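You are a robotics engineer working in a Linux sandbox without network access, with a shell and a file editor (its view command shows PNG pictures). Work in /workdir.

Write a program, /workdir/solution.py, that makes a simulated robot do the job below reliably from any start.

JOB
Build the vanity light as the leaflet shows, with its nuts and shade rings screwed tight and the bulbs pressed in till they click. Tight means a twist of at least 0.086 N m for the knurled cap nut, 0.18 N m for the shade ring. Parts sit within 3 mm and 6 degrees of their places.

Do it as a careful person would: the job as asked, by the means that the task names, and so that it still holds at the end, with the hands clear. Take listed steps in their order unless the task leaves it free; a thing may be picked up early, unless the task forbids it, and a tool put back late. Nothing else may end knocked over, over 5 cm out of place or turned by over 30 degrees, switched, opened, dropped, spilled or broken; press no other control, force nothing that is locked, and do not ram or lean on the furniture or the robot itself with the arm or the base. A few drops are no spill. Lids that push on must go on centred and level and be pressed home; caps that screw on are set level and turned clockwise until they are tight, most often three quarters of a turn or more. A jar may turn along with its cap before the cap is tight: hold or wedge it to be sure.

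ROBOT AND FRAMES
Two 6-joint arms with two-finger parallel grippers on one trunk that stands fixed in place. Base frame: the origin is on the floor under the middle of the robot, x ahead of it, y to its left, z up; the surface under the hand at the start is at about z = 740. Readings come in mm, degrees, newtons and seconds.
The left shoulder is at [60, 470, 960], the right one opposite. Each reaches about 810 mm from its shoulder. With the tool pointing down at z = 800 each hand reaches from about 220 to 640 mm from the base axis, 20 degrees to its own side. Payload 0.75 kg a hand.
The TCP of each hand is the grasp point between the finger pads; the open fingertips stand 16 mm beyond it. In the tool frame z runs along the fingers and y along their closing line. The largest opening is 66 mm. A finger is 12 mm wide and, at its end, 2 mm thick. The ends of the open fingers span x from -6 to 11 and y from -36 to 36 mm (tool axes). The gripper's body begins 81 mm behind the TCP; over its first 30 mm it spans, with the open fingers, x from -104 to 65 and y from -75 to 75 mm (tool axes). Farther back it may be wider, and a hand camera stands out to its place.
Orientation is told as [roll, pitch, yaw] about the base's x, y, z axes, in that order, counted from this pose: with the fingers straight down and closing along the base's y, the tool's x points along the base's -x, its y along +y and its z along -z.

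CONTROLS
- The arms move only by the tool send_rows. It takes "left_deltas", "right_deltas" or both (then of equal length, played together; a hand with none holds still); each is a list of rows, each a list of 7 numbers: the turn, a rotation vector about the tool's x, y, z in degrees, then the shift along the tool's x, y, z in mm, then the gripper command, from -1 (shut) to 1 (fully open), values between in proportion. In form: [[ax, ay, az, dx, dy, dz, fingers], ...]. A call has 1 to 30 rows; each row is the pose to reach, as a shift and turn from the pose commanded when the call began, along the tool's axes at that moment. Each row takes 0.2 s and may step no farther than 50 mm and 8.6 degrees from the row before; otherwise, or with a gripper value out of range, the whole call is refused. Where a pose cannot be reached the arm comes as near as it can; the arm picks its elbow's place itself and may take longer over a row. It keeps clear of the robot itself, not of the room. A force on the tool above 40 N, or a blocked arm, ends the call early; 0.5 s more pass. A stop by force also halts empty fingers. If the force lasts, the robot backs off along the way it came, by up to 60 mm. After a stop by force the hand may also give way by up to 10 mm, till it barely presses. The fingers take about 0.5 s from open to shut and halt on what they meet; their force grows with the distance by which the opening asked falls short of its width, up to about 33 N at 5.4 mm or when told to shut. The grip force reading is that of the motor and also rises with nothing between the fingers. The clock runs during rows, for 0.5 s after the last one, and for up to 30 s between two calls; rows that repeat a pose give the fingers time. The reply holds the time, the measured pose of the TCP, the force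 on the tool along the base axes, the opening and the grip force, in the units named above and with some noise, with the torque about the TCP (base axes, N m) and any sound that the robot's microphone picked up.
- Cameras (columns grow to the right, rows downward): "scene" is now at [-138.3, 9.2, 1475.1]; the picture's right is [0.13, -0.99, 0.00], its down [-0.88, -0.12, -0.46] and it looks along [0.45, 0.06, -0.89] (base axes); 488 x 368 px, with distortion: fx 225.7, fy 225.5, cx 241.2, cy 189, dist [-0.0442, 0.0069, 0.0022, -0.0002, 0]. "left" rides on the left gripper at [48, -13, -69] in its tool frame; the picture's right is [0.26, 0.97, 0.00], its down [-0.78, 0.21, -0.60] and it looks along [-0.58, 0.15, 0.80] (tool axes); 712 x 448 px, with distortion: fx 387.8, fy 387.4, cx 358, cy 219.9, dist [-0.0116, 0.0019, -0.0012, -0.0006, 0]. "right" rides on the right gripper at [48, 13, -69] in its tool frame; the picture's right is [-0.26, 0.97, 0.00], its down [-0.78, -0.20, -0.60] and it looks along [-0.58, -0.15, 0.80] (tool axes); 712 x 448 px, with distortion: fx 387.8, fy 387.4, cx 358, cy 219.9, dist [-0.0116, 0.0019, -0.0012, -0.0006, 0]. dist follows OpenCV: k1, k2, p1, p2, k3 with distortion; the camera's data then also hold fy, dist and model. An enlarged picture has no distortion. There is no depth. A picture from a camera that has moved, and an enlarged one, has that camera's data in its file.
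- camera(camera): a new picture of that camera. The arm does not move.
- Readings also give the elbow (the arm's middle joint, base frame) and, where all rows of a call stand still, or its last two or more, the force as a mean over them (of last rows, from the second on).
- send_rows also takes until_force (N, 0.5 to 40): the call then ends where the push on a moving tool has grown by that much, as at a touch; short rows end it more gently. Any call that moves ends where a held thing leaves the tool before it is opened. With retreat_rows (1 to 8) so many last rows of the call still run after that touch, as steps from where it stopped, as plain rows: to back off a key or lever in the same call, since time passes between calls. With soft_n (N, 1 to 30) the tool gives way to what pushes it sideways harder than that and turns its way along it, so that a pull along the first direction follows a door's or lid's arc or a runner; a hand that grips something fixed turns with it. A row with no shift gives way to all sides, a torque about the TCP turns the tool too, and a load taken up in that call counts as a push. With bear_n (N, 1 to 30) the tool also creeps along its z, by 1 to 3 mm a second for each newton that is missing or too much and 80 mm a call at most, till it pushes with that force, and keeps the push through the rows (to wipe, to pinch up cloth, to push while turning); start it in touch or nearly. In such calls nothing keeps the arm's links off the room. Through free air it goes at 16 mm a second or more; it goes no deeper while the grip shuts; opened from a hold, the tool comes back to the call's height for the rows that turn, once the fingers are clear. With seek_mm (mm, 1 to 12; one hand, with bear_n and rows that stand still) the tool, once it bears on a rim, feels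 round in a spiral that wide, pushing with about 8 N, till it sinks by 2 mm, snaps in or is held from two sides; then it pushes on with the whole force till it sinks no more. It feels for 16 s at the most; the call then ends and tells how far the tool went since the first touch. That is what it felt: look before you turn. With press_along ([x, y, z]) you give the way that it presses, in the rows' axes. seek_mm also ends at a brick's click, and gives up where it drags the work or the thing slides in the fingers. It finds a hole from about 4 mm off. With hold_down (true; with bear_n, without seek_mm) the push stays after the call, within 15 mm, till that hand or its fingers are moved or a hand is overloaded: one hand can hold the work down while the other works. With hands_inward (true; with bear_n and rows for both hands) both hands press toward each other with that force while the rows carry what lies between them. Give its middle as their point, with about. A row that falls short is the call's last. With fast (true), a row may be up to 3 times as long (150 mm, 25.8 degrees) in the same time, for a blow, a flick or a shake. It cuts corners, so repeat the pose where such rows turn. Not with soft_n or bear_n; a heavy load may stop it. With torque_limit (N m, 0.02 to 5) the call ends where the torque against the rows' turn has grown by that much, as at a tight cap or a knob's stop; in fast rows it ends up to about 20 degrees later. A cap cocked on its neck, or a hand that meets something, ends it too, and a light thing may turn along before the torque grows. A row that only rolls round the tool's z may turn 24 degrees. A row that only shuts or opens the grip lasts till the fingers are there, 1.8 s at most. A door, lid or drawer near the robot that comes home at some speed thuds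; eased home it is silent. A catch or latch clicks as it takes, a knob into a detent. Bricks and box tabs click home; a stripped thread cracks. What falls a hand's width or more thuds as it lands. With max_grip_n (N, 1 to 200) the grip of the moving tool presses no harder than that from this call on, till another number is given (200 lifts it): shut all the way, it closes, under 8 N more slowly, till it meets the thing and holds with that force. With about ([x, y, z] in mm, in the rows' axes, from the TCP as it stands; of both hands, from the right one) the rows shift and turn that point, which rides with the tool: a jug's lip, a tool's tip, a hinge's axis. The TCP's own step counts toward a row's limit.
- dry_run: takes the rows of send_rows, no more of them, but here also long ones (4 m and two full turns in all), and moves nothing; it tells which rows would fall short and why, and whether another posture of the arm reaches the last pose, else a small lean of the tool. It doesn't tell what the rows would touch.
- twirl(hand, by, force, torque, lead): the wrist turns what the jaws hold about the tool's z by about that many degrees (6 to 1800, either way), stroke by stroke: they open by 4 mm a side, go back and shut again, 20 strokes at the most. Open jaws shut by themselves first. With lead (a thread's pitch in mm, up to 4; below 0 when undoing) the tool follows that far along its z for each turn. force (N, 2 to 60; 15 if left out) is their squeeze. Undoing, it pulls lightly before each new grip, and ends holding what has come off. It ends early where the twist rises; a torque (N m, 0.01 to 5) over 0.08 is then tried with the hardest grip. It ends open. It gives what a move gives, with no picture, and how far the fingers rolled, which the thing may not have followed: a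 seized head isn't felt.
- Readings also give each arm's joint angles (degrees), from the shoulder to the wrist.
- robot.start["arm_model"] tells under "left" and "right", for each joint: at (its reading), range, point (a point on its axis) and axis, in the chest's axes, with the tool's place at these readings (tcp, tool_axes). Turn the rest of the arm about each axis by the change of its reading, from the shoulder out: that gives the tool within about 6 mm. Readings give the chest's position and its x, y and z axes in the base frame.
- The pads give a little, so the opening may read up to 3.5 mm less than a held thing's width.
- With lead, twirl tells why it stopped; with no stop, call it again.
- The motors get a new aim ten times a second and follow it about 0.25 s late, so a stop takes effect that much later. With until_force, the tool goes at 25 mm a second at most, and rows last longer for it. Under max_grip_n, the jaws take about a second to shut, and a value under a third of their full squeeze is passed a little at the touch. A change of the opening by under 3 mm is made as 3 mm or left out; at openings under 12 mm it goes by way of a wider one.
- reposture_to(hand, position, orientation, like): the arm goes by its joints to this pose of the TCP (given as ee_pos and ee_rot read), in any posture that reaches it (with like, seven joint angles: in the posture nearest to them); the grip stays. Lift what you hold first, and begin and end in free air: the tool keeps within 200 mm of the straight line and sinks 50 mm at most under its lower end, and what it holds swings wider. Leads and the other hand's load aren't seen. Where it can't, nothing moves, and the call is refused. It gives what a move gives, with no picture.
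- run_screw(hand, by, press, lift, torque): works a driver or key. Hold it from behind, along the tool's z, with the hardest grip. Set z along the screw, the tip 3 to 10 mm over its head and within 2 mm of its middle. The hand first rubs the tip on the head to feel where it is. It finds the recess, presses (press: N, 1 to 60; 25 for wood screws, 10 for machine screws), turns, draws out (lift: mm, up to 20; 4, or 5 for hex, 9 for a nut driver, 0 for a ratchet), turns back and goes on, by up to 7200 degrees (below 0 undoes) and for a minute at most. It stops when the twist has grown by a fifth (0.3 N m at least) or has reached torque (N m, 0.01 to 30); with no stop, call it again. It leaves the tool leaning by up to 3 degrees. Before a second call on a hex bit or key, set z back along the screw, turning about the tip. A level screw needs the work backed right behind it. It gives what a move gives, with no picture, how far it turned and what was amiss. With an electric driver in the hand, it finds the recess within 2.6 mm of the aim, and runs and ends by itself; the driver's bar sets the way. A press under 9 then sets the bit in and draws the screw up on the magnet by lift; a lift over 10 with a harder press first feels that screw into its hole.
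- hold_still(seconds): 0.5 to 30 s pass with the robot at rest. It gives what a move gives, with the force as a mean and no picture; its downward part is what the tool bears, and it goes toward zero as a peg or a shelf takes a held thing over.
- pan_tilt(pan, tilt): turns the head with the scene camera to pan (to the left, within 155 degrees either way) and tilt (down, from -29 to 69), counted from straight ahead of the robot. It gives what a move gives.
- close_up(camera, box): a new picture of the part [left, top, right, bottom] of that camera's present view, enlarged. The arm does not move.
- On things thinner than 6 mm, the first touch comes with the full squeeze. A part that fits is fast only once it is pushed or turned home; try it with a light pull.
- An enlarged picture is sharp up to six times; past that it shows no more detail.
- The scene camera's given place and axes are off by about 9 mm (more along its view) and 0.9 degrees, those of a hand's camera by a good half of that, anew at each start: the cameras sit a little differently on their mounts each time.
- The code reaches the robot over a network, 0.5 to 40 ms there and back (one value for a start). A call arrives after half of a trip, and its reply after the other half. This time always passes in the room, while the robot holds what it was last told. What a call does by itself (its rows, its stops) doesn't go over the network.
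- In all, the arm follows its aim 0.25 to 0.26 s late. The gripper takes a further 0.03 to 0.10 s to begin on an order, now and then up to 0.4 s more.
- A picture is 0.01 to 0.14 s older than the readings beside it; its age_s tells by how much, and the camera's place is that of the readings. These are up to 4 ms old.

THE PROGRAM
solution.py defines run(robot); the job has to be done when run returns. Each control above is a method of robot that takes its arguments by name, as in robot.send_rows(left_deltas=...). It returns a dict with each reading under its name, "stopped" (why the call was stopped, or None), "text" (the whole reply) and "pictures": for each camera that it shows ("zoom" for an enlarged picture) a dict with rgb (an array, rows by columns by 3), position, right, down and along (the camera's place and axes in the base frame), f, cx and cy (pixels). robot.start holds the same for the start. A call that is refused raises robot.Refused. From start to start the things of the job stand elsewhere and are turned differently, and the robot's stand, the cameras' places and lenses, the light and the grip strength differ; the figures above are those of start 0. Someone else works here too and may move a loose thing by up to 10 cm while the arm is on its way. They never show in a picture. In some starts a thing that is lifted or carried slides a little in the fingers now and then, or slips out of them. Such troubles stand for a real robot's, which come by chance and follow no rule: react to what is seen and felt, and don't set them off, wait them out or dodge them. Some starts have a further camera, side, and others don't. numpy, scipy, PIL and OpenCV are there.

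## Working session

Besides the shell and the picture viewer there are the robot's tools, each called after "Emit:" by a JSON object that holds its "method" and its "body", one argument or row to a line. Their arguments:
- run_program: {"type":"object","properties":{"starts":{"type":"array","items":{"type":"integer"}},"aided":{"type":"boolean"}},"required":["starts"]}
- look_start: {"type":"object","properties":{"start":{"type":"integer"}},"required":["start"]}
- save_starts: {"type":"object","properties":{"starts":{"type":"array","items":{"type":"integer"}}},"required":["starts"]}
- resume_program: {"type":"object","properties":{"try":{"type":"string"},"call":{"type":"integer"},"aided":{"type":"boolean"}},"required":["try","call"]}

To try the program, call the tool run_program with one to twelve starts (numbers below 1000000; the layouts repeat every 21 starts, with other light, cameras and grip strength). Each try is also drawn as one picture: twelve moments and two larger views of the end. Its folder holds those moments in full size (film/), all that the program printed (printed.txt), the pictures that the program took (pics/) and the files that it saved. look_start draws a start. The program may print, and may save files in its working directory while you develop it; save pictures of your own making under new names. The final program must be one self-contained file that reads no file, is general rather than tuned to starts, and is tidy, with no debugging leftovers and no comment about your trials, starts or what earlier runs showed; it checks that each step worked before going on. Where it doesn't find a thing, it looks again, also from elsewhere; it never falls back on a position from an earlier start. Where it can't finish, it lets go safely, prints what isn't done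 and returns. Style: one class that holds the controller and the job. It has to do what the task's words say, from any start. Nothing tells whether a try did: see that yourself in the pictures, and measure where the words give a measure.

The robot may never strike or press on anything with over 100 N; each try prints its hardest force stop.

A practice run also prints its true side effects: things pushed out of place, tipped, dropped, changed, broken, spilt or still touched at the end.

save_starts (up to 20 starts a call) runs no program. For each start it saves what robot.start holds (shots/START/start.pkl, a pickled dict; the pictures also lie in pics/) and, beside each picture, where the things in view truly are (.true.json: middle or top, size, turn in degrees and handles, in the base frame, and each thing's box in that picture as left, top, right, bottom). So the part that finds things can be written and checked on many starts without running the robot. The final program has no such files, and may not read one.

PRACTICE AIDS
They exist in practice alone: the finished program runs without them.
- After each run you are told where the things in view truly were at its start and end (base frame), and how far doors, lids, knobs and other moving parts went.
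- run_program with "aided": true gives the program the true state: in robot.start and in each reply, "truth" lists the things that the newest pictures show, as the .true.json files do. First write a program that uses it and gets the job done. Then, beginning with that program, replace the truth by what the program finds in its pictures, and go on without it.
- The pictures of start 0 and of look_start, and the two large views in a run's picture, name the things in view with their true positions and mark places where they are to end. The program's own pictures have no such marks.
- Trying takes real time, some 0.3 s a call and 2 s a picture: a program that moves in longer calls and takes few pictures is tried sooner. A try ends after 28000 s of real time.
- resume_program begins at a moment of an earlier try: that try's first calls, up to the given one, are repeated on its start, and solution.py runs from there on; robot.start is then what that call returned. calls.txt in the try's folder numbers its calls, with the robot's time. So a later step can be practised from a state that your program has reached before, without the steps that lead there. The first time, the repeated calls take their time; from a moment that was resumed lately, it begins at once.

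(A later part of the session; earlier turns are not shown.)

```bash
cd /workdir; cat nt.sh; W=170 ./nt.sh 030_start184 20 82 | grep -v 'settle' | cut -c1-170 | head -120
```

```text
#!/bin/bash
# nt.sh run [from] [to]: compact notes
awk -v a=${2:-29} -v b=${3:-99999} '/^\[/{n=substr($1,2)+0} n>=a&&n<=b&&/^\[/' /workdir/runs/$1/notes.txt | grep -v 'KEPT\|  stock' | sed 's/  */ /g; s/\[ /[/g; s/ \]/]/g' | cut -c1-${W:-170}
[30 9.7] mount 0.57
[30 9.7] mount 0.82
[30 9.7] calib 0.89 n300 chi 0 [-4.65 -1.87 1.3 0.31 -0.76 -0.] fixture [-6.85 -1.67 0.1]
[30 9.7] calib 0.81 n322 chi 2 [-2.74 -9.08 -3.64 -2.33 1.54 1.65] fixture [0.21 0.76 0.55]
[30 9.7] calib 0.86 n166 chi 1 [3.14 -1.57 -0.98 0.17 -0.04 0.19] fixture [1.04 0.9 0.65]
[30 9.7] fixture hidden
[30 9.7] fixture hidden
[30 9.7] fixture hidden
[30 9.7] PICK bar left cost 4.7 grip 0 [325.93 53.79 748.45] lean 0 d 494 q456 [-2. 54. 31.] to 0.0
[33 42.3] calib 0.78 n392 chi 12 [-2.86 -6.54 0.21 -0.4 -1.44 0.23] fixture [0.74 -3.84 -0.25]
[33 42.3] part 0.86 0.90 n446 [3.24 -3.7 -1.9] axis [-0. 0.01 1.] z 746.6
[35 45.7] gap 55.7 high 1.5
[36 47.1] DELIVER bar cost 5.8 0.0 lean 0 d 570 q456 [-2. 71. 41.]
[38 48.3] load 0.92 n415 [-0.39 2.66 -0.22 0.08 -0.61 -0.02] at [0.78 2.69 23.24] gap 55.7
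[38 48.3] calib 0.77 n226 chi 7 [1.77 1.7 0.02 -0.56 0.33 -0.19] fixture [-0.72 0.73 0.21]
[41 51.9] lower to 53.5: 50.8 [-0.48 0.28] [1.4, -2.4, 0.8]
[42 52.9] lower to 43.5: 47.1 [-0.08 0.48] [-8.3, 10.9, 8.0]
[43 57.5] STOPPED send_rows stopped in row 3 (left hand): it sank and bears again, or is held from two sides; the commanded pose is now the measured one
[43 57.5] > send_rows the left tool went since the first touch: [1.2, 0.8, -12.8]
[43 57.5] sought 34.4 [1.18 1.32]
[46 60.8] UNSURE [0.01 1.94 -0.99 0.01 0.55 0.3]
[47 60.8] calib 0.83 n438 chi 7 [1.2 1.42 -0.31 -0.34 -0.32 -0.41] fixture [-0.49 1.4 0.09]
[47 60.8] seat 0.63 0.87 n263 [0.79 0.63 34.18] tilt 5.0 want 16.0
[47 60.8] TRUE [443.0, 50.0, 795.0] tilt 5 est-true [-0.3 2.6 -0.9]
[48 62.7] UNSURE [0.02 1.69 -0.33 0.1 0.34 -0.51]
[51 64.4] calib 0.72 n337 chi 21 [-0.32 4.22 -1.33 -0.4 -0.01 -0.19] fixture [-1.94 2.28 0.17]
[51 64.4] POST bar 0.0 left lean 1 d 575 q456 [-3. 80. -47.]
[54 70.7] STOPPED send_rows stopped in row 16 (left hand): the force on the tool passed its limit at 44 N (the readings are from after the stop); the commanded pose is no
[54 70.7] pushed to 65.2 want 38.0 [-4.3, 4.6, 0.1]
[55 72.0] UNSURE [-0.09 1.05 0.25 0.24 0.48 -0.28]
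[55 72.0] HITCH the bar was not felt on its seat
[56 73.5] UNSURE [-0. 1.29 0.18 0.2 0.53 0.12]
[59 75.3] calib 0.84 n385 chi 2 [0.13 -1.13 0.23 -0.15 -0.17 -0.21] fixture [0.11 -0.62 -0.14]
[59 75.3] POST bar 0.0 left lean 1 d 572 q456 [-3. 79. 45.]
[60 75.3] calib 0.83 n385 chi 0 [-0.06 -0.12 0.07 -0.06 -0.11 -0.05] fixture [-0.05 0.05 -0.01]
[60 75.3] seat 0.66 0.83 n233 [0.69 0.76 34.02] tilt 5.1 want 16.0
[60 75.3] TRUE [444.0, 50.0, 795.0] tilt 5 est-true [-3.3 4.4 -1.]
[62 77.3] calib 0.69 n330 chi 7 [-0.4 1.66 -1.1 -0.26 0.04 0.07] fixture [-0.34 0.76 0.01]
[62 77.3] POST bar 0.0 left lean 1 d 574 q456 [-3. 79. -45.]
[64 82.4] STOPPED send_rows stopped in row 16 (left hand): the force on the tool passed its limit at 46 N (the readings are from after the stop); the commanded pose is no
[64 82.4] pushed to 65.7 want 38.0 [1.8, -2.5, 2.7]
[65 83.7] UNSURE [-0.37 1.43 0.17 0.13 -0.26 -0.39]
[65 83.7] HITCH the bar was not felt on its seat
[66 84.8] UNSURE [-0.21 1.24 0.55 0.04 -0.44 0.08]
[69 86.6] calib 0.75 n305 chi 1 [0.43 -0. 0.17 -0.15 0.09 -0.02] fixture [0.32 0.07 -0.01]
[69 86.6] POST bar 0.0 left lean 1 d 571 q456 [-3. 78. 0.]
[70 86.6] calib 0.75 n305 chi 0 [0.12 0.09 0.11 -0.11 0.06 -0.02] fixture [0.06 0.09 -0.01]
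[70 86.6] seat 0.49 0.64 n242 [1.13 -0.17 43.83] tilt 2.6 want 16.0
[70 86.6] TRUE [444.0, 50.0, 795.0] tilt 5 est-true [-3.3 5.5 8.8]
[72 88.2] calib 0.81 n347 chi 3 [-0.15 -0.95 0.44 -0.08 -0.15 -0.12] fixture [-0.06 -0.12 -0.03]
[72 88.2] POST bar 0.0 left lean 1 d 574 q456 [-3. 79. 55.]
[75 93.8] pushed to 62.8 want 38.0 [-4.8, 8.0, 36.1]
[76 95.3] HITCH the bar was not felt on its seat
[78 96.2] calib 0.83 n375 chi 1 [-0.21 0.29 0.59 0.05 -0.05 0.07] fixture [-0.17 0.26 0.05]
[78 96.2] POST bar 0.0 left lean 1 d 571 q456 [-3. 78. 45.]
[79 96.2] calib 0.83 n375 chi 0 [0.01 -0.07 0.05 0.04 -0.03 -0.04] fixture [-0. -0.03 -0.01]
[79 96.2] seat 0.65 0.83 n227 [0.97 0.82 34.03] tilt 5.2 want 16.0
[79 96.2] TRUE [444.0, 49.0, 795.0] tilt 5 est-true [-3.2 6.5 -1.]
[79 96.2] HITCH the bar is not seen on its seat
[79 96.2] PICK bar left cost 12.6 grip 0 [440.8 56.47 783.03] lean 5 d 577 q456 [0. 79. -140.] to 0.0
[81 99.2] calib 0.83 n386 chi 3 [-1.06 0.34 0.16 -0.2 0.02 0.02] fixture [-0.17 0.5 -0.04]
[81 99.2] part 0.73 0.86 n362 [-0.5 0.97 0.38] axis [0. -0.09 1.] z 783.4
```

```bash
cd /workdir; W=150 ./nt.sh 030_start184 81 110 | grep -v 'UNSURE' | head -50; echo ------174;  W=150 ./nt.sh 030_start174 30 56 | grep -v 'UNSURE\|calib'; echo ------182;  W=150 ./nt.sh 030_start182 30 56 | grep -v 'UNSURE\|calib'
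```

```text
[81 99.2] calib 0.83 n386 chi 3 [-1.06 0.34 0.16 -0.2 0.02 0.02] fixture [-0.17 0.5 -0.04]
[81 99.2] part 0.73 0.86 n362 [-0.5 0.97 0.38] axis [0. -0.09 1.] z 783.4
[82 101.1] settle [-0.22 -0.29 -0.97 0.11 0.01 0.08]
[83 102.5] gap 55.7 high 0.7
[84 103.8] DELIVER bar cost 3.7 0.0 lean 0 d 559 q456 [-3. 68. -138.]
[86 105.3] load 0.89 n401 [0.17 2.65 0.39 -0.35 -7.4 -0.85] at [0.79 2.67 23.] gap 55.7
[86 105.3] calib 0.62 n210 chi 5 [-1.29 0.35 -0.27 -0.3 0.29 0.06] fixture [0.08 -0.19 0.02]
[87 107.2] settle [0.55 -1.28 3.86 -0.21 -0.01 0.1]
[88 107.9] settle [-0.28 0.51 5.2 0.4 0.07 0.22]
[89 108.6] settle [1.72 -0.48 4.89 0. -0.11 0.14]
[90 109.4] settle [1.87 -0.57 4.69 0. -0. 0.02]
[91 110.5] lower to 53.5: 52.1 [1.51 -0.58] [-9.3, 9.1, -1.2]
[92 111.4] lower to 43.5: 48.0 [1.24 -0.2] [4.5, -3.7, 13.6]
[93 117.4] STOPPED send_rows stopped in row 3 (left hand): it sank and bears again, or is held from two sides; the commanded pose is now the measured 
[93 117.4] > send_rows the left tool went since the first touch: [0.4, -2.1, -32.2]
[93 117.4] sought 16.2 [1.53 -2.17]
[95 119.4] PICK nut right cost 1.8 grip 4 [549.19 -369.26 748.83] lean 20 d 448 q456 [-26. 35. 68.] to -70.0
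[102 126.8] fixture hidden
[102 126.8] part 0.71 0.72 n54 [-6.18 -3.92 0.1] axis [-0.01 0.01 1.] z 748.9
[103 128.5] settle [-2.8 -0.6 -2.12 -0.14 0.29 0.02]
[104 129.2] settle [1.23 0.12 -0.92 -0.37 -0.63 1.32]
[105 130.1] gap 17.1 high 0.9
[106 131.4] DELIVER nut cost 0.6 -70.0 lean 19 d 527 q456 [-1. 45. 3.]
[108 134.0] load 0.81 n50 [1.14 0.01 0.89 -0.38 0.63 0.14] at [4.68 0.02 22.86] gap 17.1
[108 134.0] calib 0.63 n163 chi 10 [-3.36 -8.27 -3.04 -0.56 -1.74 0.24] fixture [-7.32 -6.71 -0.91]
[109 135.4] settle [-1.73 -0.85 -1.65 0. 0.14 -0.14]
[110 136.1] settle [1.8 2.73 2.51 0.87 -0.86 0.37]
------174
[30 10.9] mount 0.86
[30 10.9] mount 0.83
[30 10.9] fixture hidden
[30 10.9] fixture hidden
[30 10.9] fixture hidden
[30 10.9] PICK bar left cost 0.6 grip 0 [377.56 202.51 748.63] lean 1 d 413 q456 [-2. 43. 46.] to 0.0
[33 44.0] part 0.82 0.85 n418 [-2.76 2.36 1.83] axis [0. -0. 1.] z 750.5
[34 46.0] settle [0.75 -0.3 0.55 0.15 -0.09 0.19]
[35 47.5] gap 55.4 high -0.8
[36 48.8] DELIVER bar cost 0.4 0.0 lean 0 d 506 q456 [-3. 58. 56.]
[38 50.7] load 0.87 n436 [0.17 -0.02 -0.93 0.31 0.05 -0.06] at [-0.32 0. 20.22] gap 55.4
[39 52.6] settle [1.75 -1.46 3.86 -0.34 -0.32 -0.06]
[40 53.4] settle [0.67 -0.55 5.57 -0.15 -0.01 0.05]
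[41 54.1] settle [2.16 0.02 4.58 -0.13 -0.3 -0.05]
[42 54.8] settle [0.8 1. 2.9 0.23 0.22 -0.06]
[43 56.0] lower to 53.5: 51.2 [-0.6 1.42] [-10.1, 5.9, -1.4]
[44 56.9] lower to 43.5: 43.7 [0.02 0.85] [2.8, 0.4, 2.9]
[45 58.0] lower to 15.0: 33.2 [0.93 -0.47] [-7.5, 7.0, 27.2]
[48 60.5] seat 0.47 0.69 n320 [2.03 -3.21 40.81] tilt 1.8 want 16.0
[48 60.5] TRUE [494.0, 200.0, 795.0] tilt 5 est-true [1.9 0.7 5.8]
[50 62.3] POST bar 0.0 left lean 0 d 523 q456 [-3. 69. 13.]
[51 63.7] settle [-0.85 -0.35 -0.68 -0.06 -0.12 -0.17]
[52 67.4] pushed to 56.8 want 38.0 [-9.3, 5.0, 35.8]
[53 68.8] HITCH the bar was not felt on its seat
[55 70.0] POST bar 0.0 left lean 0 d 519 q456 [-2. 69. 45.]
[56 70.0] seat 0.68 0.78 n265 [0.12 1.07 35.17] tilt 5.8 want 16.0
[56 70.0] TRUE [494.0, 200.0, 795.0] tilt 5 est-true [1.3 4.1 0.1]
------182
[30 10.2] mount 0.78
[30 10.2] mount 0.81
[30 10.2] fixture hidden
[30 10.2] fixture hidden
[30 10.2] fixture hidden
[30 10.2] fixture hidden
[33 16.3] PICK bar left cost 0.6 grip 0 [331.15 235.67 748.43] lean 1 d 356 q456 [4. 35. 45.] to 0.0
[36 43.8] part 0.79 0.83 n429 [-1.29 1.02 0.23] axis [0. 0. 1.] z 748.7
[37 46.0] settle [-0.06 -1.41 -0.61 -0.23 -0.23 0.13]
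[38 47.4] gap 55.7 high 0.5
[39 48.7] DELIVER bar cost 0.4 0.0 lean 0 d 437 q456 [3. 48. 61.]
[41 50.6] load 0.82 n443 [1.63 -0.04 -0.73 0.15 0.22 -0.36] at [0.33 -0.02 21.76] gap 55.7
[42 52.5] settle [1.98 0.59 1.46 -0.15 -0.17 -0.03]
[43 53.1] settle [0.81 -1.02 2.95 -0.43 0.26 0.26]
[44 53.9] settle [-0.23 -0.38 3.18 -0.22 0.55 0.25]
[45 54.8] lower to 53.5: 51.5 [0.78 1.17] [-0.6, -0.2, 0.7]
[46 55.7] lower to 43.5: 43.5 [-0.2 1.02] [2.8, 0.4, 9.5]
[47 56.8] lower to 15.0: 30.2 [0.99 -0.52] [-7.8, 4.0, 26.9]
[50 58.8] seat 0.46 0.69 n339 [4.54 -0.52 41.39] tilt 11.6 want 16.0
[50 58.8] TRUE [444.0, 250.0, 795.0] tilt 5 est-true [-4.4 -5.8 6.2]
[52 60.0] POST bar 0.0 left lean 0 d 451 q456 [3. 59. 54.]
[53 61.4] settle [-0.09 -0.26 -0.51 -0.11 0.04 -0.27]
[54 65.1] STOPPED send_rows stopped in row 16 (left hand): the force on the tool passed its limit at 49 N (the readings are from after the stop); the 
[54 65.1] pushed to 56.3 want 38.0 [-2.6, 2.9, 5.3]
[55 66.4] HITCH the bar was not felt on its seat
```

```bash
cd /workdir; for r in runs/02[478]_* runs/029_* runs/030_*; do echo -n "$(basename $r): "; W=120 ./nt.sh $(basename $r) 30 75 | awk '/DELIVER bar/{f=1} /PICK nut/{f=0} f' | grep 'load\|lower to\|sought\|seat 0' | head -6 | sed 's/^\[[0-9]* [0-9.]*\]//; s/\] \[.*//; s/load [0-9.]* n[0-9]*/L/; s/\] at.*//; s/lower to //; s/seat [0-9. ]* n[0-9]*/S/; s/want.*//' | tr '\n' ';' | cut -c1-230; echo; done
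```

```text
024_start63:  L [-0.24 0.04 -0.09 -0.08 -0.49 -0.09; 53.5: 52.2 [-1.26 0.22; 43.5: 41.3 [-0.32 0.91; 15.0: 15.7 [-0.13 0.56;

024_start66:  L [-0.18 0.07 -0.51 0.2 -0.04 -0.11; 53.5: 50.5 [-0.94 1.04; 43.5: 41.2 [-0.45 -1.1; 15.0: 15.5 [-1.4 0.39;

024_start67:  L [0.01 0.03 0.2 0.05 -0.22 -0.02; 53.5: 50.3 [-2.04 0.82; 43.5: 42.1 [-0.53 -0.18; 15.0: 15.7 [-0.32 0.65;

024_start69:  L [0.03 -0.1 -0.72 0.29 -0.04 0.09; 53.5: 51.5 [-0.3 0.32; 43.5: 41.3 [-1.25 -0.18; 15.0: 15.8 [0.43 -0.98;

024_start71:  L [0.14 0.04 -0.28 -0.02 -0.12 -0.14; 53.5: 51.4 [-0.74 0.08; 43.5: 42.0 [-0.78 0.66; 15.0: 15.8 [-0.11 0.64;

024_start72:  L [-0.29 0.02 -0.49 -0.09 -0.1 -0.01; 53.5: 49.8 [-0.84 0.73; 43.5: 40.3 [-0.26 0.27; 15.0: 18.7 [-0.4 0.51;

024_start74:  L [0.36 -0.01 -0.44 0.05 0.02 -0.14; 53.5: 53.7 [-0.03 0.02; 43.5: 49.2 [1.88 0.08; sought 34.8 [2.08 -1.2]; S [-0.08 -1.34 16.37] tilt 0.4 ;

024_start82:  L [-0.31 0.03 -0.72 0.17 -0.16 -0.02; 53.5: 53.1 [-0.04 0.87; 43.5: 43.2 [-1.21 -0.58; 15.0: 18.5 [-0.06 -0.27;

027_start105:  L [0.18 0.02 -0.54 -0.02 -0.25 -0.09; 53.5: 50.9 [-1.41 0.98; 43.5: 41.8 [-0.71 1.43; 15.0: 15.5 [-0.95 1.24;

027_start109:  L [-0.29 -0. -0.64 0.4 -0.21 -0.06; 53.5: 50.9 [-0.53 0.25; 43.5: 41.6 [-0.69 0.65; 15.0: 16.4 [-0.71 0.42;

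027_start111:  L [-0.13 -0.02 -0.71 0.24 -0.04 -0.04; 53.5: 50.7 [-1.72 0.3; 43.5: 42.6 [-0.04 -0.89; 15.0: 15.9 [-0.9 1.29;

027_start112:  L [0.01 -0.07 -0.23 0.48 -0.14 -0.02; 53.5: 50.1 [-1.47 0.55; 43.5: 43.0 [-1. -0.28; 15.0: 16.2 [-0.87 0.36;

027_start113:  L [0.07 -0.02 -0.37 0.29 -0.2 -0.09; 53.5: 51.8 [-0.67 0.67; 43.5: 41.0 [-1.46 1.44; 15.0: 15.8 [-1.43 1.08;

027_start114:  L [-0.15 -0.07 -0.88 0.25 0.02 -0.07; 53.5: 50.2 [-0.9 -0.11; 43.5: 41.8 [0.35 -0.63; 15.0: 16.9 [-0.92 0.9;

027_start115:  L [0.22 -0.08 -0.17 0.62 0.07 -0.01; 53.5: 53.1 [-0.84 -0.19; 43.5: 44.0 [0.36 -0.49; 15.0: 15.8 [0.06 0.23;

027_start124:  L [0.35 -0.05 -0.33 0.55 -0.08 -0.; 53.5: 52.2 [-0.36 1.72; 43.5: 41.9 [-1.16 1.35; 15.0: 16.3 [-0.73 -0.;

028_start126:  L [0. 0.01 -0.51 0.34 -0.25 -0.04; 53.5: 52.2 [-0.31 0.41; 43.5: 41.4 [-1.01 1.08; 15.0: 16.7 [-0.67 1.03;

028_start127:  L [-0.69 0.01 -0.31 0.39 -0.19 -0.03; 53.5: 51.9 [-0.45 1.01; 43.5: 42.1 [-1.24 0.84; 15.0: 16.0 [-0.82 0.62;

028_start128:  L [-0.14 -0.1 -1.6 0.63 0.05 -0.33; 53.5: 51.7 [-1.73 0.63; 43.5: 42.3 [-0.4 0.97; 15.0: 16.8 [-0.07 0.75;

028_start129:  L [-0.36 -0.01 -1.08 0.06 -0.07 -0.02; 53.5: 50.5 [0.02 0.58; 43.5: 48.7 [0.37 0.35; sought 15.7 [0.57 -1.98];

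028_start130:  L [-0.24 -0.05 -0.24 0.57 -0.09 -0.07; 53.5: 51.2 [-1.4 0.46; 43.5: 41.9 [0.46 -0.33; 15.0: 16.0 [-0.71 1.21;

028_start132:  L [0.21 -0.08 -0.25 0.39 -0.12 0.03; 53.5: 51.0 [-0.77 0.03; 43.5: 42.1 [-0.99 1.07; 15.0: 16.2 [-1.45 1.65;

028_start133:  L [-0.55 -0. 0.06 0.16 -0.08 0.; 53.5: 50.7 [-0.42 0.72; 43.5: 42.3 [-0.38 0.91; 15.0: 16.0 [-1.82 -0.16;

028_start136:  L [0.42 -0.11 -0.54 0.21 0.13 -0.04; 53.5: 51.8 [-0.31 -0.59; 43.5: 41.9 [-0.04 1.24; 15.0: 15.9 [0.37 1.2;

028_start139:  L [-0.08 -0.01 -0.72 0.09 -0.28 -0.04; 53.5: 52.4 [-1.2 0.16; 43.5: 42.0 [-1.35 -0.16; 15.0: 15.6 [-1.27 0.11;

028_start143:  L [-0.1 0.03 -0.66 0.15 -0.44 -0.01; 53.5: 51.4 [-0.6 -0.29; 43.5: 41.2 [0.46 -0.88; 15.0: 15.8 [-0.25 -0.22;

029_start148:  L [-0.47 0.02 0.58 0.13 -0.08 0.04; 53.5: 50.1 [-0.71 -0.5; 43.5: 42.8 [-0.87 -0.33; 15.0: 16.2 [-1.22 0.31;

029_start149:  L [0.25 -0.01 -0.24 0.15 -0.11 -0.01; 53.5: 52.0 [-0.72 -0.33; 43.5: 41.5 [-0.64 0.74; 15.0: 15.5 [-0.26 0.69;

029_start151:  L [-0.04 -0.02 -0.56 0.33 -0.07 -0.09; 53.5: 51.2 [-1.11 -0.42; 43.5: 43.3 [-0.37 -1.02; 15.0: 16.5 [0.46 -0.76;

029_start152:  L [-0.16 -0. -0.11 0.2 -0.26 -0.01; 53.5: 50.6 [-2.2 0.67; 43.5: 39.7 [-1.53 0.25; 15.0: 16.1 [-0.31 0.07;

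029_start153:  L [0.13 -0.06 -0.35 0.2 -0.22 0.08; 53.5: 51.3 [-1.36 0.21; 43.5: 43.3 [0.54 -0.69; 15.0: 15.8 [-0.3 0.72;

029_start154:  L [-0.19 0.05 0.09 0.14 -0.33 -0.02; 53.5: 50.5 [-0.83 0.13; 43.5: 39.5 [-1.78 1.25; 15.0: 15.5 [-1.54 1.39;

029_start157:  L [-0.05 -0.05 -0.77 0.34 -0.06 -0.07; 53.5: 51.6 [-0.83 1.23; 43.5: 41.8 [-0.01 1.1; 15.0: 15.8 [-0.36 -0.54;

029_start158:  L [1.09 -0.03 -0.96 0.32 -0.04 -0.19; 53.5: 52.8 [-0.72 0.11; 43.5: 43.6 [-0.49 -0.84; 15.0: 16.3 [-0. 0.91;

029_start159:  L [-0.01 -0.04 -0.09 0.04 -0.05 0.07; 53.5: 51.7 [-0.01 0.62; 43.5: 41.0 [-0.77 0.42; 15.0: 15.6 [-0.66 -0.3;

029_start162:  L [-0.35 0.02 -1.19 -0.03 0.05 -0.22; 53.5: 51.0 [-1.48 0.25; 43.5: 41.9 [-0.07 0.97; 15.0: 16.2 [0.29 1.26;

030_start168:  L [-0.29 0.05 -1.2 0.11 -0.17 -0.26; 53.5: 51.5 [-0.63 0.81; 43.5: 42.4 [-0.87 -0.33; 15.0: 16.8 [-0.63 -0.35;

030_start171:  L [-0.26 0.05 -0.18 0.08 -0.09 -0.07; 53.5: 50.6 [-0.24 0.23; 43.5: 49.5 [0.97 -0.59; sought 18.1 [0.42 -1.34];

030_start172:  L [-0.54 0.02 -0.41 0.22 -0.34 -0.; 53.5: 51.1 [0.25 -0.07; 43.5: 41.0 [-1.22 0.91; 15.0: 15.8 [-0.85 1.02;

030_start174:  L [0.17 -0.02 -0.93 0.31 0.05 -0.06; 53.5: 51.2 [-0.6 1.42; 43.5: 43.7 [0.02 0.85; 15.0: 33.2 [0.93 -0.47; S [2.03 -3.21 40.81] tilt 1.8 ; S [0.12 1.07 35.17] tilt 5.8 ;

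030_start176:  L [-0.24 0.01 -0.42 0.49 -0.15 -0.02; 53.5: 50.6 [-1.51 1.96; 43.5: 42.0 [-1.24 0.28; 15.0: 16.2 [-1.16 0.71;

030_start177:  L [-1.19 -0.04 2.03 0.34 -0.13 -0.05; 53.5: 51.9 [-0.65 -0.1; 43.5: 42.6 [-0.77 -0.87; 15.0: 15.6 [-0.71 0.76;

030_start181:  L [0.04 -0.1 -0.98 0.36 -0.03 -0.02; 53.5: 53.0 [0.17 -0.79; 43.5: 43.3 [0.19 0.62; 15.0: 16.3 [0.72 0.61;

030_start182:  L [1.63 -0.04 -0.73 0.15 0.22 -0.36; 53.5: 51.5 [0.78 1.17; 43.5: 43.5 [-0.2 1.02; 15.0: 30.2 [0.99 -0.52; S [4.54 -0.52 41.39] tilt 11.6 ; S [4.21 -2.08 47.64] tilt 8.6 ;

030_start184:  L [-0.39 2.66 -0.22 0.08 -0.61 -0.02; 53.5: 50.8 [-0.48 0.28; 43.5: 47.1 [-0.08 0.48; sought 34.4 [1.18 1.32]; S [0.79 0.63 34.18] tilt 5.0 ; S [0.69 0.76 34.02] tilt 5.1 ;

030_start185:  L [0.52 3.15 -0.4 0.22 -0.05 -0.06; 53.5: 52.5 [-0.97 0.21; 43.5: 43.2 [-0.28 -0.31; 15.0: 17.0 [-0.13 1.57;

030_start186:  L [0.03 -0.13 -0.79 0.52 0.04 -0.09; 53.5: 52.8 [-0.62 0.29; 43.5: 42.6 [-1.1 -0.45; 15.0: 16.0 [0.11 0.43;

030_start187:  L [0.04 0.01 -0.57 0.3 -0.13 -0.11; 53.5: 51.9 [-0.68 0.45; 43.5: 42.1 [-0.5 0.04; 15.0: 16.1 [-0.27 -0.12;
```

```bash
cd /workdir; W=140 ./nt.sh 030_start174 72 135 | grep -v 'UNSURE\|calib\|settle' | head -50; echo; W=140 ./nt.sh 030_start182 78 110 | grep -v 'UNSURE\|calib\|settle' | head -30
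```

```text
[74 91.8] STOPPED send_rows stopped in row 16 (left hand): the force on the tool passed its limit at 45 N (the readings are from after the s
[74 91.8] pushed to 58.6 want 38.0 [-4.4, 2.8, 5.4]
[75 93.1] HITCH the bar was not felt on its seat
[79 96.3] POST bar 0.0 left lean 0 d 520 q456 [-3. 69. 45.]
[80 96.3] seat 0.54 0.57 n346 [0.78 -1.22 51.44] tilt 3.1 want 16.0
[80 96.3] TRUE [494.0, 200.0, 795.0] tilt 5 est-true [2.7 2.9 16.4]
[80 96.3] HITCH the bar is not seen on its seat
[80 96.3] PICK bar left cost 0.7 grip 0 [496.19 202.67 800.44] lean 3 d 523 q456 [-5. 68. 57.] to 0.0
[82 97.6] part 0.51 0.66 n354 [-0.13 65.21 8.17] axis [0.17 -0.03 0.98] z 808.6
[82 97.6] PICK bar left cost 0.8 grip 0 [496.06 267.88 808.61] lean 10 d 523 q456 [-5. 76. 63.] to 0.0
[84 99.0] part 0.56 0.71 n305 [-6.47 80.51 0.46] axis [0.32 -0.02 0.95] z 809.1
[84 99.0] PICK bar left cost 1.2 grip 0 [489.59 348.39 809.07] lean 19 d 520 q456 [-6. 83. 73.] to 0.0
[86 100.5] part 0.57 0.68 n281 [2.58 -6.49 -17.94] axis [0.16 0.01 0.99] z 791.1
[86 100.5] PICK bar left cost 0.8 grip 0 [492.17 341.9 791.13] lean 9 d 488 q456 [-6. 67. 72.] to 0.0
[88 101.9] part 0.63 0.71 n419 [-0.27 2.5 12.05] axis [0.15 -0.03 0.99] z 803.2
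[90 105.3] gap 56.9 high -1.3
[93 108.5] HITCH the bar does not come up
[93 108.5] PICK bar left cost 5.8 grip 0 [491.9 344.4 803.18] lean 9 d 488 q456 [-3. 69. 71.] to 0.0
[95 109.5] part 0.56 0.59 n388 [7.32 -24.51 1.5] axis [0.15 0. 0.99] z 804.7
[95 109.5] PICK bar left cost 5.8 grip 0 [499.22 319.89 804.68] lean 8 d 500 q456 [-5. 70. 69.] to 0.0
[97 110.9] part 0.46 0.61 n384 [-1.52 73.21 20.1] axis [0.09 -0. 1.] z 824.8
[97 110.9] PICK bar left cost 5.8 grip 0 [497.7 393.11 824.78] lean 5 d 472 q456 [-3. 66. 76.] to 0.0
[99 112.4] part 0.61 0.62 n436 [-5.27 -25.37 9.25] axis [0.19 0. 0.98] z 834.0
[99 112.4] PICK bar left cost 5.9 grip 0 [492.44 367.74 834.03] lean 11 d 494 q456 [-5. 75. 74.] to 0.0
[101 113.8] part 0.54 0.67 n383 [0.9 55.27 6.75] axis [0.3 0. 0.95] z 840.8
[103 117.3] gap 0.0 high -2.1
[105 119.7] HITCH the fingers missed the bar
[105 119.7] PICK bar left cost 11.1 grip 0 [493.34 423.01 840.78] lean 18 d 512 q456 [-4. 85. 81.] to 0.0
[107 120.7] part 0.60 0.60 n379 [10.66 -50.2 -2.7] axis [0.19 0. 0.98] z 838.1
[107 120.7] PICK bar left cost 10.9 grip 0 [504. 372.81 838.08] lean 11 d 506 q456 [-5. 77. 75.] to 0.0
[109 122.2] fixture hidden
[109 122.2] part 0.63 0.63 n471 [-5.76 -3. 3.3] axis [0.34 0.01 0.94] z 841.4
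[109 122.2] PICK bar left cost 11.3 grip 0 [498.24 369.8 841.38] lean 20 d 532 q456 [-7. 90. 75.] to 0.0
[111 123.5] part 0.49 0.63 n319 [7.66 62.59 -5.18] axis [0.24 0.01 0.97] z 836.2
[111 123.5] PICK bar left cost 11.0 grip 0 [505.9 432.4 836.19] lean 14 d 509 q456 [-4. 80. 82.] to 0.0
[113 124.9] part 0.62 0.62 n364 [1.29 -61.91 -0.41] axis [0.06 0. 1.] z 835.8
[115 128.6] gap 0.0 high 0.1
[117 131.0] HITCH the fingers missed the bar
[117 131.0] PICK bar left cost 15.7 grip 0 [507.19 370.48 835.78] lean 4 d 482 q456 [-3. 67. 74.] to 0.0
[119 132.0] part 0.50 0.61 n374 [-14.45 53.63 8.86] axis [0.28 -0.01 0.96] z 844.6
[119 132.0] PICK bar left cost 16.1 grip 0 [492.74 424.12 844.64] lean 16 d 508 q456 [-4. 84. 80.] to 0.0
[121 133.5] part 0.62 0.62 n385 [9.31 -48.44 -4.17] axis [0.21 0.01 0.98] z 840.5
[121 133.5] PICK bar left cost 15.9 grip 0 [502.05 375.68 840.46] lean 12 d 508 q456 [-5. 79. 75.] to 0.0
[123 134.8] fixture hidden
[123 134.8] part 0.52 0.61 n372 [-2.02 40.64 -0.03] axis [0.24 0. 0.97] z 840.4
[123 134.8] PICK bar left cost 16.0 grip 0 [500.03 416.32 840.43] lean 14 d 506 q456 [-4. 80. 80.] to 0.0
[125 136.2] part 0.59 0.59 n402 [2.08 -34.15 -1.13] axis [0.18 0. 0.98] z 839.3
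[127 139.5] gap 0.0 high -2.0
[129 142.0] HITCH the fingers missed the bar
[129 142.0] PICK bar left cost 20.9 grip 0 [502.1 382.16 839.31] lean 10 d 500 q456 [-4. 76. 76.] to 0.0

[78 89.9] HITCH the bar was not felt on its seat
[82 92.4] POST bar 0.0 left lean 0 d 449 q456 [3. 58. 45.]
[83 92.4] seat 0.52 0.57 n346 [0.9 0.85 52.74] tilt 3.0 want 16.0
[83 92.4] TRUE [444.0, 250.0, 795.0] tilt 5 est-true [-4.8 -5. 17.7]
[83 92.4] HITCH the bar is not seen on its seat
[83 92.4] PICK bar left cost 0.7 grip 0 [438.63 245.12 801.74] lean 3 d 454 q456 [2. 58. 61.] to 0.0
[85 93.6] part 0.46 0.62 n318 [3.76 60.61 3.55] axis [0.02 -0.03 1.] z 805.3
[85 93.6] PICK bar left cost 0.7 grip 0 [442.39 305.73 805.29] lean 2 d 427 q456 [5. 54. 66.] to 0.0
[87 94.9] part 0.56 0.61 n329 [-0.42 -56.77 -0.97] axis [0.03 -0.04 1.] z 804.3
[87 94.9] PICK bar left cost 0.7 grip 0 [441.98 248.96 804.32] lean 3 d 454 q456 [4. 58. 60.] to 0.0
[89 96.4] part 0.47 0.63 n306 [-0.45 56.72 2.8] axis [0. -0.04 1.] z 807.1
[89 96.4] PICK bar left cost 0.7 grip 0 [441.52 305.68 807.12] lean 2 d 423 q456 [5. 53. 65.] to 0.0
[91 97.8] part 0.55 0.59 n322 [0.88 -57.98 -3.23] axis [-0.07 -0.03 1.] z 803.9
[93 101.9] gap 32.0 high -2.0
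[95 104.1] HITCH the fingers missed the bar
[95 104.1] PICK bar left cost 5.8 grip 0 [442.4 247.7 803.9] lean 5 d 435 q456 [8. 50. 56.] to 0.0
[97 105.0] part 0.46 0.55 n356 [-0.97 26.52 -6.3] axis [-0.05 -0.02 1.] z 797.6
[97 105.0] PICK bar left cost 5.7 grip 0 [441.43 274.23 797.6] lean 3 d 422 q456 [6. 48. 61.] to 0.0
[99 106.4] part 0.39 0.66 n181 [-1.49 106.79 0.23] axis [0.03 -0.01 1.] z 797.8
[99 106.4] FORGET bar [441.42 274.24 797.6]
[99 106.4] TRUE [444.0, 251.0, 776.0] tilt 0 est-true [-3.2 23.1 32.6]
[99 106.4] HITCH the bar is not where it was
[99 106.4] SEARCH bar [440.84 274.05 808.58] 0
[101 108.2] seat 0.84 0.85 n209 [0.42 1.32 15.89] tilt 1.5 want 16.0
[101 108.2] TRUE [444.0, 251.0, 776.0] tilt 0 est-true [-6.5 -5.1 -0.1]
[103 110.9] POST bar 0.0 left lean 0 d 449 q456 [3. 58. 0.]
[104 110.9] seat 0.55 0.76 n215 [-0.37 0.18 45.24] tilt 3.2 want 16.0
[104 110.9] TRUE [444.0, 251.0, 776.0] tilt 0 est-true [-7.5 -6.5 29.2]
[106 112.6] POST bar 0.0 left lean 0 d 452 q456 [3. 59. 45.]
[108 117.5] pushed to 37.3 want 38.0 [1.7, 1.6, 18.4]
```

```bash
cd /workdir; W=160 ./nt.sh 030_start184 300 385 | grep -v 'UNSURE' | head -110
```

```text
[301 435.6] PICK cup left cost 0.4 grip 0 [323.14 4.38 749.] lean 0 d 541 q456 [-2. 62. -1.] to 140.0
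[304 441.0] calib 0.66 n240 chi 4 [0.51 -0.91 -0.2 -0.21 -0.08 -0.65] fixture [0.58 -0.97 -0.19]
[304 441.0] part 0.83 0.83 n184 [-0.06 -1.27 0.76] axis [-0.01 0.01 1.] z 749.8
[305 442.8] settle [2.12 -1.54 0.8 -0.1 -0.1 0.37]
[306 443.6] settle [-0.12 -0.3 1.78 0.26 0.46 0.58]
[307 445.0] gap 51.6 high -2.2
[308 446.3] DELIVER cup cost 0.0 140.0 lean 1 d 472 q456 [-2. 54. 3.]
[310 448.6] load 0.70 n287 [-0.15 2.68 0.23 -0.85 0.24 -0.01] at [2.48 2.64 23.06] gap 51.6
[310 448.6] calib 0.76 n124 chi 1 [-0.42 0.13 0.18 -0.05 0.12 0.27] fixture [-0.24 -0. 0.07]
[311 449.8] settle [1.18 0.32 -1.02 -0.16 -0.14 -0.11]
[312 450.5] settle [1.22 -0.47 1.38 -0.17 -0.01 0.01]
[313 451.2] settle [0.63 -1.45 1.97 -0.17 -0.01 0.01]
[314 451.9] settle [0.63 -0.65 2.13 0.04 0.08 -0.07]
[315 452.9] lower to 74.0: 74.6 [0.4 139.33] [-2.0, 0.7, 1.3]
[316 453.8] lower to 64.0: 63.7 [0.66 140.6] [0.8, -0.4, 2.2]
[317 454.9] lower to 37.0: 38.1 [-0.01 139.86] [0.8, -0.3, 4.9]
[319 457.1] PICK gasket left cost 19.2 grip 2 [565.7 257.23 753.89] lean 2 d 536 q456 [-3. 58. 141.] to [323.14 63.64]
[321 460.0] fixture hidden
[321 460.0] part 0.76 0.76 n152 [2.69 -0.28 5.35] axis [0.03 0.02 1.] z 759.2
[321 460.0] PICK gasket left cost 18.5 grip 2 [568.39 256.95 759.24] lean 9 d 526 q456 [-4. 50. -2.] to [323.14 63.64]
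[323 462.8] fixture hidden
[323 462.8] part 0.75 0.75 n148 [-0.21 1.05 0.88] axis [0. 0.02 1.] z 760.1
[324 464.7] settle [-0.61 -0.7 -1.11 -0.16 0.09 0.16]
[327 468.4] gap 48.7 high 0.9
[327 468.4] ease [0. 0. 0.] 48.7
[328 469.2] ease [0.4 0.87 1.18] 48.7
[329 470.7] ease [0.96 0.25 5.58] 39.4
[330 471.5] ease [0.86 0.14 5.68] 39.7
[331 472.2] ease [0.01 0.41 6.15] 39.7
[332 472.9] ease [-0.55 0.48 7.31] 40.0
[333 473.6] ease [-0.67 0.61 7.54] 40.0
[334 474.5] ease [1.17 0.29 17.93] 36.0
[335 476.1] DELIVER gasket cost 17.5 [323.14 63.64] lean 10 d 456 q456 [-0. 36. -10.]
[337 478.4] calib 0.61 n153 chi 10 [2.37 -3.05 -0.75 0.2 0.24 0.21] fixture [0.83 -0.93 0.06]
[338 479.5] put down [-0.25 0.67 9.78 -0.03 -0.15 0.19]
[340 481.7] PICK gasket left cost 5.1 grip 1 [322.89 64.3 749.] lean 0 d 492 q456 [-2. 52. 5.] to 140.0
[342 483.5] calib 0.58 n231 chi 8 [-0.72 1.57 -1.48 -0.56 -0.2 -0.36] fixture [-0.29 0.51 -0.06]
[342 483.5] part 0.69 0.75 n111 [2.28 5.57 1.52] axis [0. -0. 1.] z 750.5
[343 485.3] settle [-1.07 0.87 -8. 0.11 0.28 0.44]
[344 486.0] settle [-1.07 0.99 -7.98 0.19 0.33 0.45]
[345 486.7] settle [-1.07 0.9 -7.98 0.2 0.34 0.35]
[346 487.4] settle [-1.07 0.9 -7.98 0.2 0.34 0.35]
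[346 487.4] HITCH the hand did not get to its place
[346 487.4] PICK gasket left cost 5.7 grip 0 [325.17 69.88 750.52] lean 0 d 487 q456 [-3. 52. 0.] to 140.0
[350 490.5] calib 0.68 n175 chi 2 [-0.11 0. -1.06 -0.19 -0.38 -0.34] fixture [-0.03 0.04 -0.04]
[350 490.5] part 0.81 0.81 n165 [-0.44 0.32 0.31] axis [0.01 -0.01 1.] z 750.8
[351 492.3] settle [-2.14 0.31 -7.35 -0.06 0.27 0.]
[352 493.0] settle [-2.02 0.41 -7.26 0.36 0.14 0.03]
[353 493.7] settle [-2.02 0.41 -7.26 0.36 0.14 0.03]
[354 494.4] settle [-2.11 0.41 -7.26 0.36 0.14 0.03]
[354 494.4] HITCH the hand did not get to its place
[354 494.4] PICK gasket left cost 7.6 grip 2 [324.73 70.2 750.82] lean 11 d 521 q456 [-1. 67. 9.] to 140.0
[358 497.8] calib 0.75 n125 chi 1 [0.12 0.08 -0.84 0.15 -0.18 -0.14] fixture [0.02 -0.01 -0.02]
[358 497.8] part 0.85 0.85 n144 [0.04 0.37 0.53] axis [0.01 -0. 1.] z 751.4
[359 499.5] settle [-0.42 1.9 -7.58 0.08 0.19 0.09]
[360 500.2] settle [-0.35 1.87 -7.49 0.43 0.1 0.18]
[361 500.9] settle [-0.47 1.87 -7.49 0.4 0.2 0.09]
[362 501.6] settle [-0.47 1.87 -7.49 0.4 0.2 0.09]
[362 501.6] HITCH the hand did not get to its place
[362 501.6] PICK gasket left cost 9.1 grip 4 [324.77 70.57 751.35] lean 10 d 453 q456 [-1. 37. -10.] to 140.0
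[366 505.2] calib 0.61 n176 chi 3 [0.77 -0.56 -1.67 0.22 -0.51 0.1] fixture [-0.01 -0. 0.01]
[366 505.2] part 0.84 0.84 n170 [-0.01 -1.24 -0.59] axis [0.01 0. 1.] z 750.8
[367 507.1] settle [0.81 -0.79 -6.85 0.15 -0.22 -0.13]
[368 507.8] settle [0.71 -0.12 -6.95 0.04 0.22 0.3]
[369 508.5] settle [0.13 0.99 -7.11 0.33 0.34 0.23]
[370 509.2] settle [-0.08 1.42 -7.09 0.41 0.4 0.23]
[370 509.2] HITCH the hand did not get to its place
[370 509.2] PICK gasket left cost 11.8 grip 3 [324.76 69.33 750.77] lean 10 d 526 q456 [-2. 68. 5.] to 140.0
[374 512.7] calib 0.56 n197 chi 10 [-1.67 0.17 -0.12 -0.1 -0.49 0.48] fixture [-0.34 0.37 0.06]
[374 512.7] part 0.66 0.76 n107 [0.5 0.95 0.74] axis [-0.03 -0.02 1.] z 751.5
[375 515.4] settle [-1.22 2.31 -7.48 0.35 0.34 0.1]
[376 516.3] settle [-1.09 2.4 -7.39 0.68 0.19 -0.23]
[377 517.0] settle [-1.22 2.46 -7.42 0.52 0.44 0.12]
[378 517.8] settle [-1.21 2.38 -7.39 0.67 0.18 -0.03]
[378 517.8] HITCH the hand did not get to its place
[378 517.8] PICK gasket left cost 12.7 grip 5 [325.26 70.28 751.51] lean 10 d 451 q456 [-1. 36. 4.] to 140.0
[382 521.2] calib 0.57 n239 chi 14 [1.88 -0.66 -1.85 0.07 -0.33 -0.1] fixture [0.07 0.16 0.]
[382 521.2] part 0.70 0.77 n108 [-0.62 0.51 0.68] axis [-0.03 -0.02 1.] z 752.2
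[383 524.2] settle [0.95 -0.34 -5.7 -0.13 -0.04 0.12]
[384 525.1] STOPPED send_rows stopped in row 1 (left hand): the force on the tool passed its limit at 40 N (the readings are from after the stop); the commanded
[384 525.1] HITCH a move was cut short: stopped in row 1 (left hand): the force on the tool passed its limit at 40 N (the readings are from after the stop); the
[384 525.1] PICK gasket right cost 15.5 grip 8 [324.64 70.8 752.19] lean 22 d 527 q456 [2. 37. -9.] to -140.0
```

```bash
cd /workdir; for r in runs/02[4789]_* runs/030_*; do echo -n "$(basename $r | sed 's/_start/:/') $(grep ' mount ' $r/notes.txt | awk '{print $4}' | tr '\n' ' ')| "; done; echo; cat rp.py; cat sr.py; cat harness.py
```

```text
024:63 0.82 0.81 | 024:66 0.88 0.84 | 024:67 0.85 0.81 | 024:69 0.90 0.81 | 024:71 0.82 0.76 | 024:72 0.81 0.78 | 024:74 0.86 0.73 | 024:82 0.87 0.83 | 027:105 0.83 0.78 | 027:109 0.86 0.85 | 027:111 0.87 0.79 | 027:112 0.79 0.81 | 027:113 0.81 0.78 | 027:114 0.81 0.73 | 027:115 0.90 0.84 | 027:124 0.87 0.84 | 028:126 0.87 0.76 | 028:127 0.82 0.79 | 028:128 0.85 0.77 | 028:129 0.81 0.78 | 028:130 0.88 0.85 | 028:132 0.77 0.74 | 028:133 0.84 0.80 | 028:136 0.82 0.84 | 028:139 0.82 0.76 | 028:143 0.85 0.83 | 029:148 0.83 0.82 | 029:149 0.80 0.80 | 029:151 0.85 0.78 | 029:152 0.86 0.82 | 029:153 0.80 0.61 | 029:154 0.85 0.83 | 029:157 0.85 0.80 | 029:158 0.88 0.73 | 029:159 0.80 0.81 | 029:162 0.88 0.79 | 030:168 0.86 0.81 | 030:171 0.85 0.71 | 030:172 0.83 0.81 | 030:174 0.86 0.83 | 030:176 0.89 0.79 | 030:177 0.85 0.74 | 030:181 0.82 0.80 | 030:182 0.78 0.81 | 030:184 0.57 0.82 | 030:185 0.62 0.79 | 030:186 0.81 0.82 | 030:187 0.89 0.86 | 
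"""dev: replay of logged runs with lib.py"""
import pickle,json,glob,os,sys,time
from lib import *
from PIL import Image
np.set_printoptions(precision=2,suppress=True,linewidth=200)
D6=np.array([1,1,1,57.3,57.3,57.3])
def fill(r): return {**r,'pictures':{c:{**p,'rgb':np.array(Image.open(p['file']).convert('RGB'))} for c,p in r['pictures'].items()}}
class Replay:
    class Refused(Exception): pass
    def __init__(self,run):
        self.run=run; s,self.log=pickle.load(open(f'/workdir/runs/{run}/log.pkl','rb')); self.n=0
        files=sorted(glob.glob(f'/workdir/runs/{run}/pics/*.png'),key=lambda f:int(os.path.basename(f).split('_')[0]))
        for c,p in s['pictures'].items(): p['file']=[f for f in files if f.endswith(f'_{c}.png')][0]
        files=[f for f in files if f not in [p['file'] for p in s['pictures'].values()]]
        self.start=fill(s)
        for l in self.log:
            for c,p in l[2]['pictures'].items():
                while not files[0].endswith(f'_{c}.png'): files.pop(0)
                p['file']=files.pop(0)
    def __getattr__(self,name):
        def call(**k):
            n,kk,r,st=self.log[self.n]; self.n+=1
            assert n==name,(self.n,n,name)
            return fill(r)
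        return call
def views(run):
    """job and all views of a run, by call number"""
    R=Replay(run); job=VanityLight(R); V={}
    for i,(n,k,r,st) in enumerate(R.log):
        if 'time_s' in r: job.take_readings(r)
        if n in('camera','close_up') and k['camera'] in('left','right'):
            R.n=i; arm=job.arms[k['camera']=='right']; V[i+1]=job.snap(arm,k.get('box')); V[i+1].zoom=n=='close_up'; V[i+1].n=i+1
    T={}
    for r in [R.start]+[l[2] for l in R.log]:
        for t in r.get('truth',[]): T[(t['name'],tuple(np.round(np.array(t['centre'])/4)))]=t
    return job,V,list(T.values())
def fixture_of(truth):
    g=np.mean([t['centre'] for t in truth if 'gasket' in t['name']],0); return pose([g[0]-130,g[1]-125,749])
def draw(view,solids,screens=(),scale=1,col=(0,255,0),img=None,spacing=4):
    if img is None: img=cv2.resize(view.rgb,None,fx=scale,fy=scale,interpolation=cv2.INTER_CUBIC)
    if solids:
        e=edges_of(view,solids,list(screens)+getattr(view,'screens',[]),spacing)
        for u in e.uv:
            p=np.round((u+0.5)*scale-0.5).astype(int); cv2.circle(img,tuple(map(int,p)),1 if scale>1.5 else 0,col,-1)
    return img
def crop(view,img,X,size,scale=1):
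    u=((project(view,np.array(X,float))+.5)*scale).astype(int); p=np.pad(img,((size,size),(size,size),(0,0))); u=np.clip(u,0,np.array(img.shape[1::-1]))
    return p[u[1]+size//2:u[1]+size//2+size,u[0]+size//2:u[0]+size//2+size]
def save(img,name='/workdir/m1.png'): Image.fromarray(img).save(name)
def grid(imgs,cols):
    h=max(i.shape[0] for i in imgs);w=max(i.shape[1] for i in imgs);rows=(len(imgs)+cols-1)//cols
    M=np.zeros((rows*h,cols*w,3),np.uint8)
    for k,i in enumerate(imgs): M[k//cols*h:k//cols*h+i.shape[0],k%cols*w:k%cols*w+i.shape[1]]=i
    return M
def state(run,n,cls=None):
    """the job as it was after call n, with a robot that replays the log from there"""
    R=Replay(run); R.n=n; cls=cls or VanityLight; job=cls.__new__(cls); vars(job).update(pickle.load(open(f'/workdir/runs/{run}/state_{n}.pkl','rb'))); job.robot=R; job.reply=R.log[n-1][2]; job.note=print
    return job
def view_at(job,n):
    """the view of call n (1-based)"""
    R=job.robot
    for l in R.log[:n]:
        if 'time_s' in l[2]: last=l[2]
    job.take_readings(last); R.n=n-1; k=R.log[n-1][1]; return job.snap(job.arms[k['camera']=='right'],k.get('box'))
def before(run,n):
    """the last kept state at or before call n"""
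    return state(run,max(x for x in (int(f.split('_')[-1][:-4]) for f in glob.glob(f'/workdir/runs/{run}/state_*')) if x<=n))
"""survey regression: python3 sr.py runs..."""
from rp import *
NAMES={'bar':'cover bar','nut':'cap nut','cup':'socket cup','gasket':'gasket','shade':'dish','ring':'shade ring','bulb':'bulb'}
for run in sys.argv[1:]:
    R=Replay(run); job=VanityLight(R); L=[]; job.note=lambda *a:L.append(a); t=time.time()
    try: job.survey()
    except Exception as e: print(run,'ERR',repr(e)[:80]); continue
    st=[(a[1],float(a[3].split()[0]),a[5],a[2]) for a in L if a[0]=='  stock']
    ok=sorted((w,k) for k,w,s,p in st if not s and w>.55); spare=sorted(((w,k) for k,w,s,p in st if s),reverse=True)
    print(run[-7:],'parts',len(job.parts),'low',ok[:3],'spare',spare[:2],'nuts',[(w,tuple(map(int,p[:2]))) for k,w,s,p in st if k=='nut' and not s],[p.T[:3,2].round(1) for p in job.parts if p.kind=='nut' and p.T[2,2]<.5],'%.0fs'%(time.time()-t))
import os, pickle, time, traceback
class Logged:
    """dev only: logs all calls (pictures without pixels: they lie in pics/)"""
    def __init__(self, robot):
        self.r=robot; self.start=robot.start; self.Refused=robot.Refused; self.log=[]; self.job=None; self.notes=open('notes.txt','w'); self.t=robot.start.get('time_s',0); self.n=0; self.t0=time.time()
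    def strip(self,r): return {**r,'pictures':{c:{a:b for a,b in p.items() if a!='rgb'} for c,p in r['pictures'].items()}}
    def note(self,*a): print(f'[{self.n} {self.t:.1f}]',*a,file=self.notes,flush=True)
    def __getattr__(self,n):
        f=getattr(self.r,n)
        def call(**k):
            try: r=f(**k)
            except self.Refused as e: self.note('REFUSED',n,e); raise
            self.t=r.get('time_s',self.t); self.n+=1
            st={a.name:dict(aim=None if a.aim is None else a.aim.copy(),way=a.way.copy(),lead=a.lead.copy(),asked=getattr(a,'asked',None),before=a.q.copy()) for a in self.job.arms} if self.job else None
            self.log.append((n,k,self.strip(r),st))
            if r.get('truth'): self.truth=r['truth']
            if r['stopped']: self.note('STOPPED',n,r['stopped'])
            for line in r['text'].split('\n'):
                if n not in('camera','close_up') and not line.startswith(('time_s','left_','right_','chest','head pan','left joints','right joints','stops so far','stopped in')) and line.strip(): self.note('   >',n,line[:400])
            return r
        return call
    def save(self): pickle.dump((self.strip(self.start),self.log),open('log.pkl','wb')); self.note('real seconds',round(time.time()-self.t0))
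    def keep(self):
        pickle.dump({k:v for k,v in vars(self.job).items() if k not in('robot','note','reply','survey_lines')},open(f'state_{self.n}.pkl','wb')); self.note('KEPT',self.n)
def run(robot):
    np.set_printoptions(precision=2,suppress=True,linewidth=200)
    r=Logged(robot)
    if 'RESUME' in globals():
        job=Dev.__new__(Dev); job.robot=r; r.n=RESUME[1]
        if os.path.exists(f'/workdir/runs/{RESUME[0]}/state_{r.n}.pkl'):
            vars(job).update(pickle.load(open(f'/workdir/runs/{RESUME[0]}/state_{r.n}.pkl','rb'))); job.reply=robot.start
    else: job=Dev(r)
    r.job=job; job.note=r.note
    try: job.main()
    except Exception:
        r.note(traceback.format_exc()); print(traceback.format_exc()[-300:])
    finally: r.save()
```

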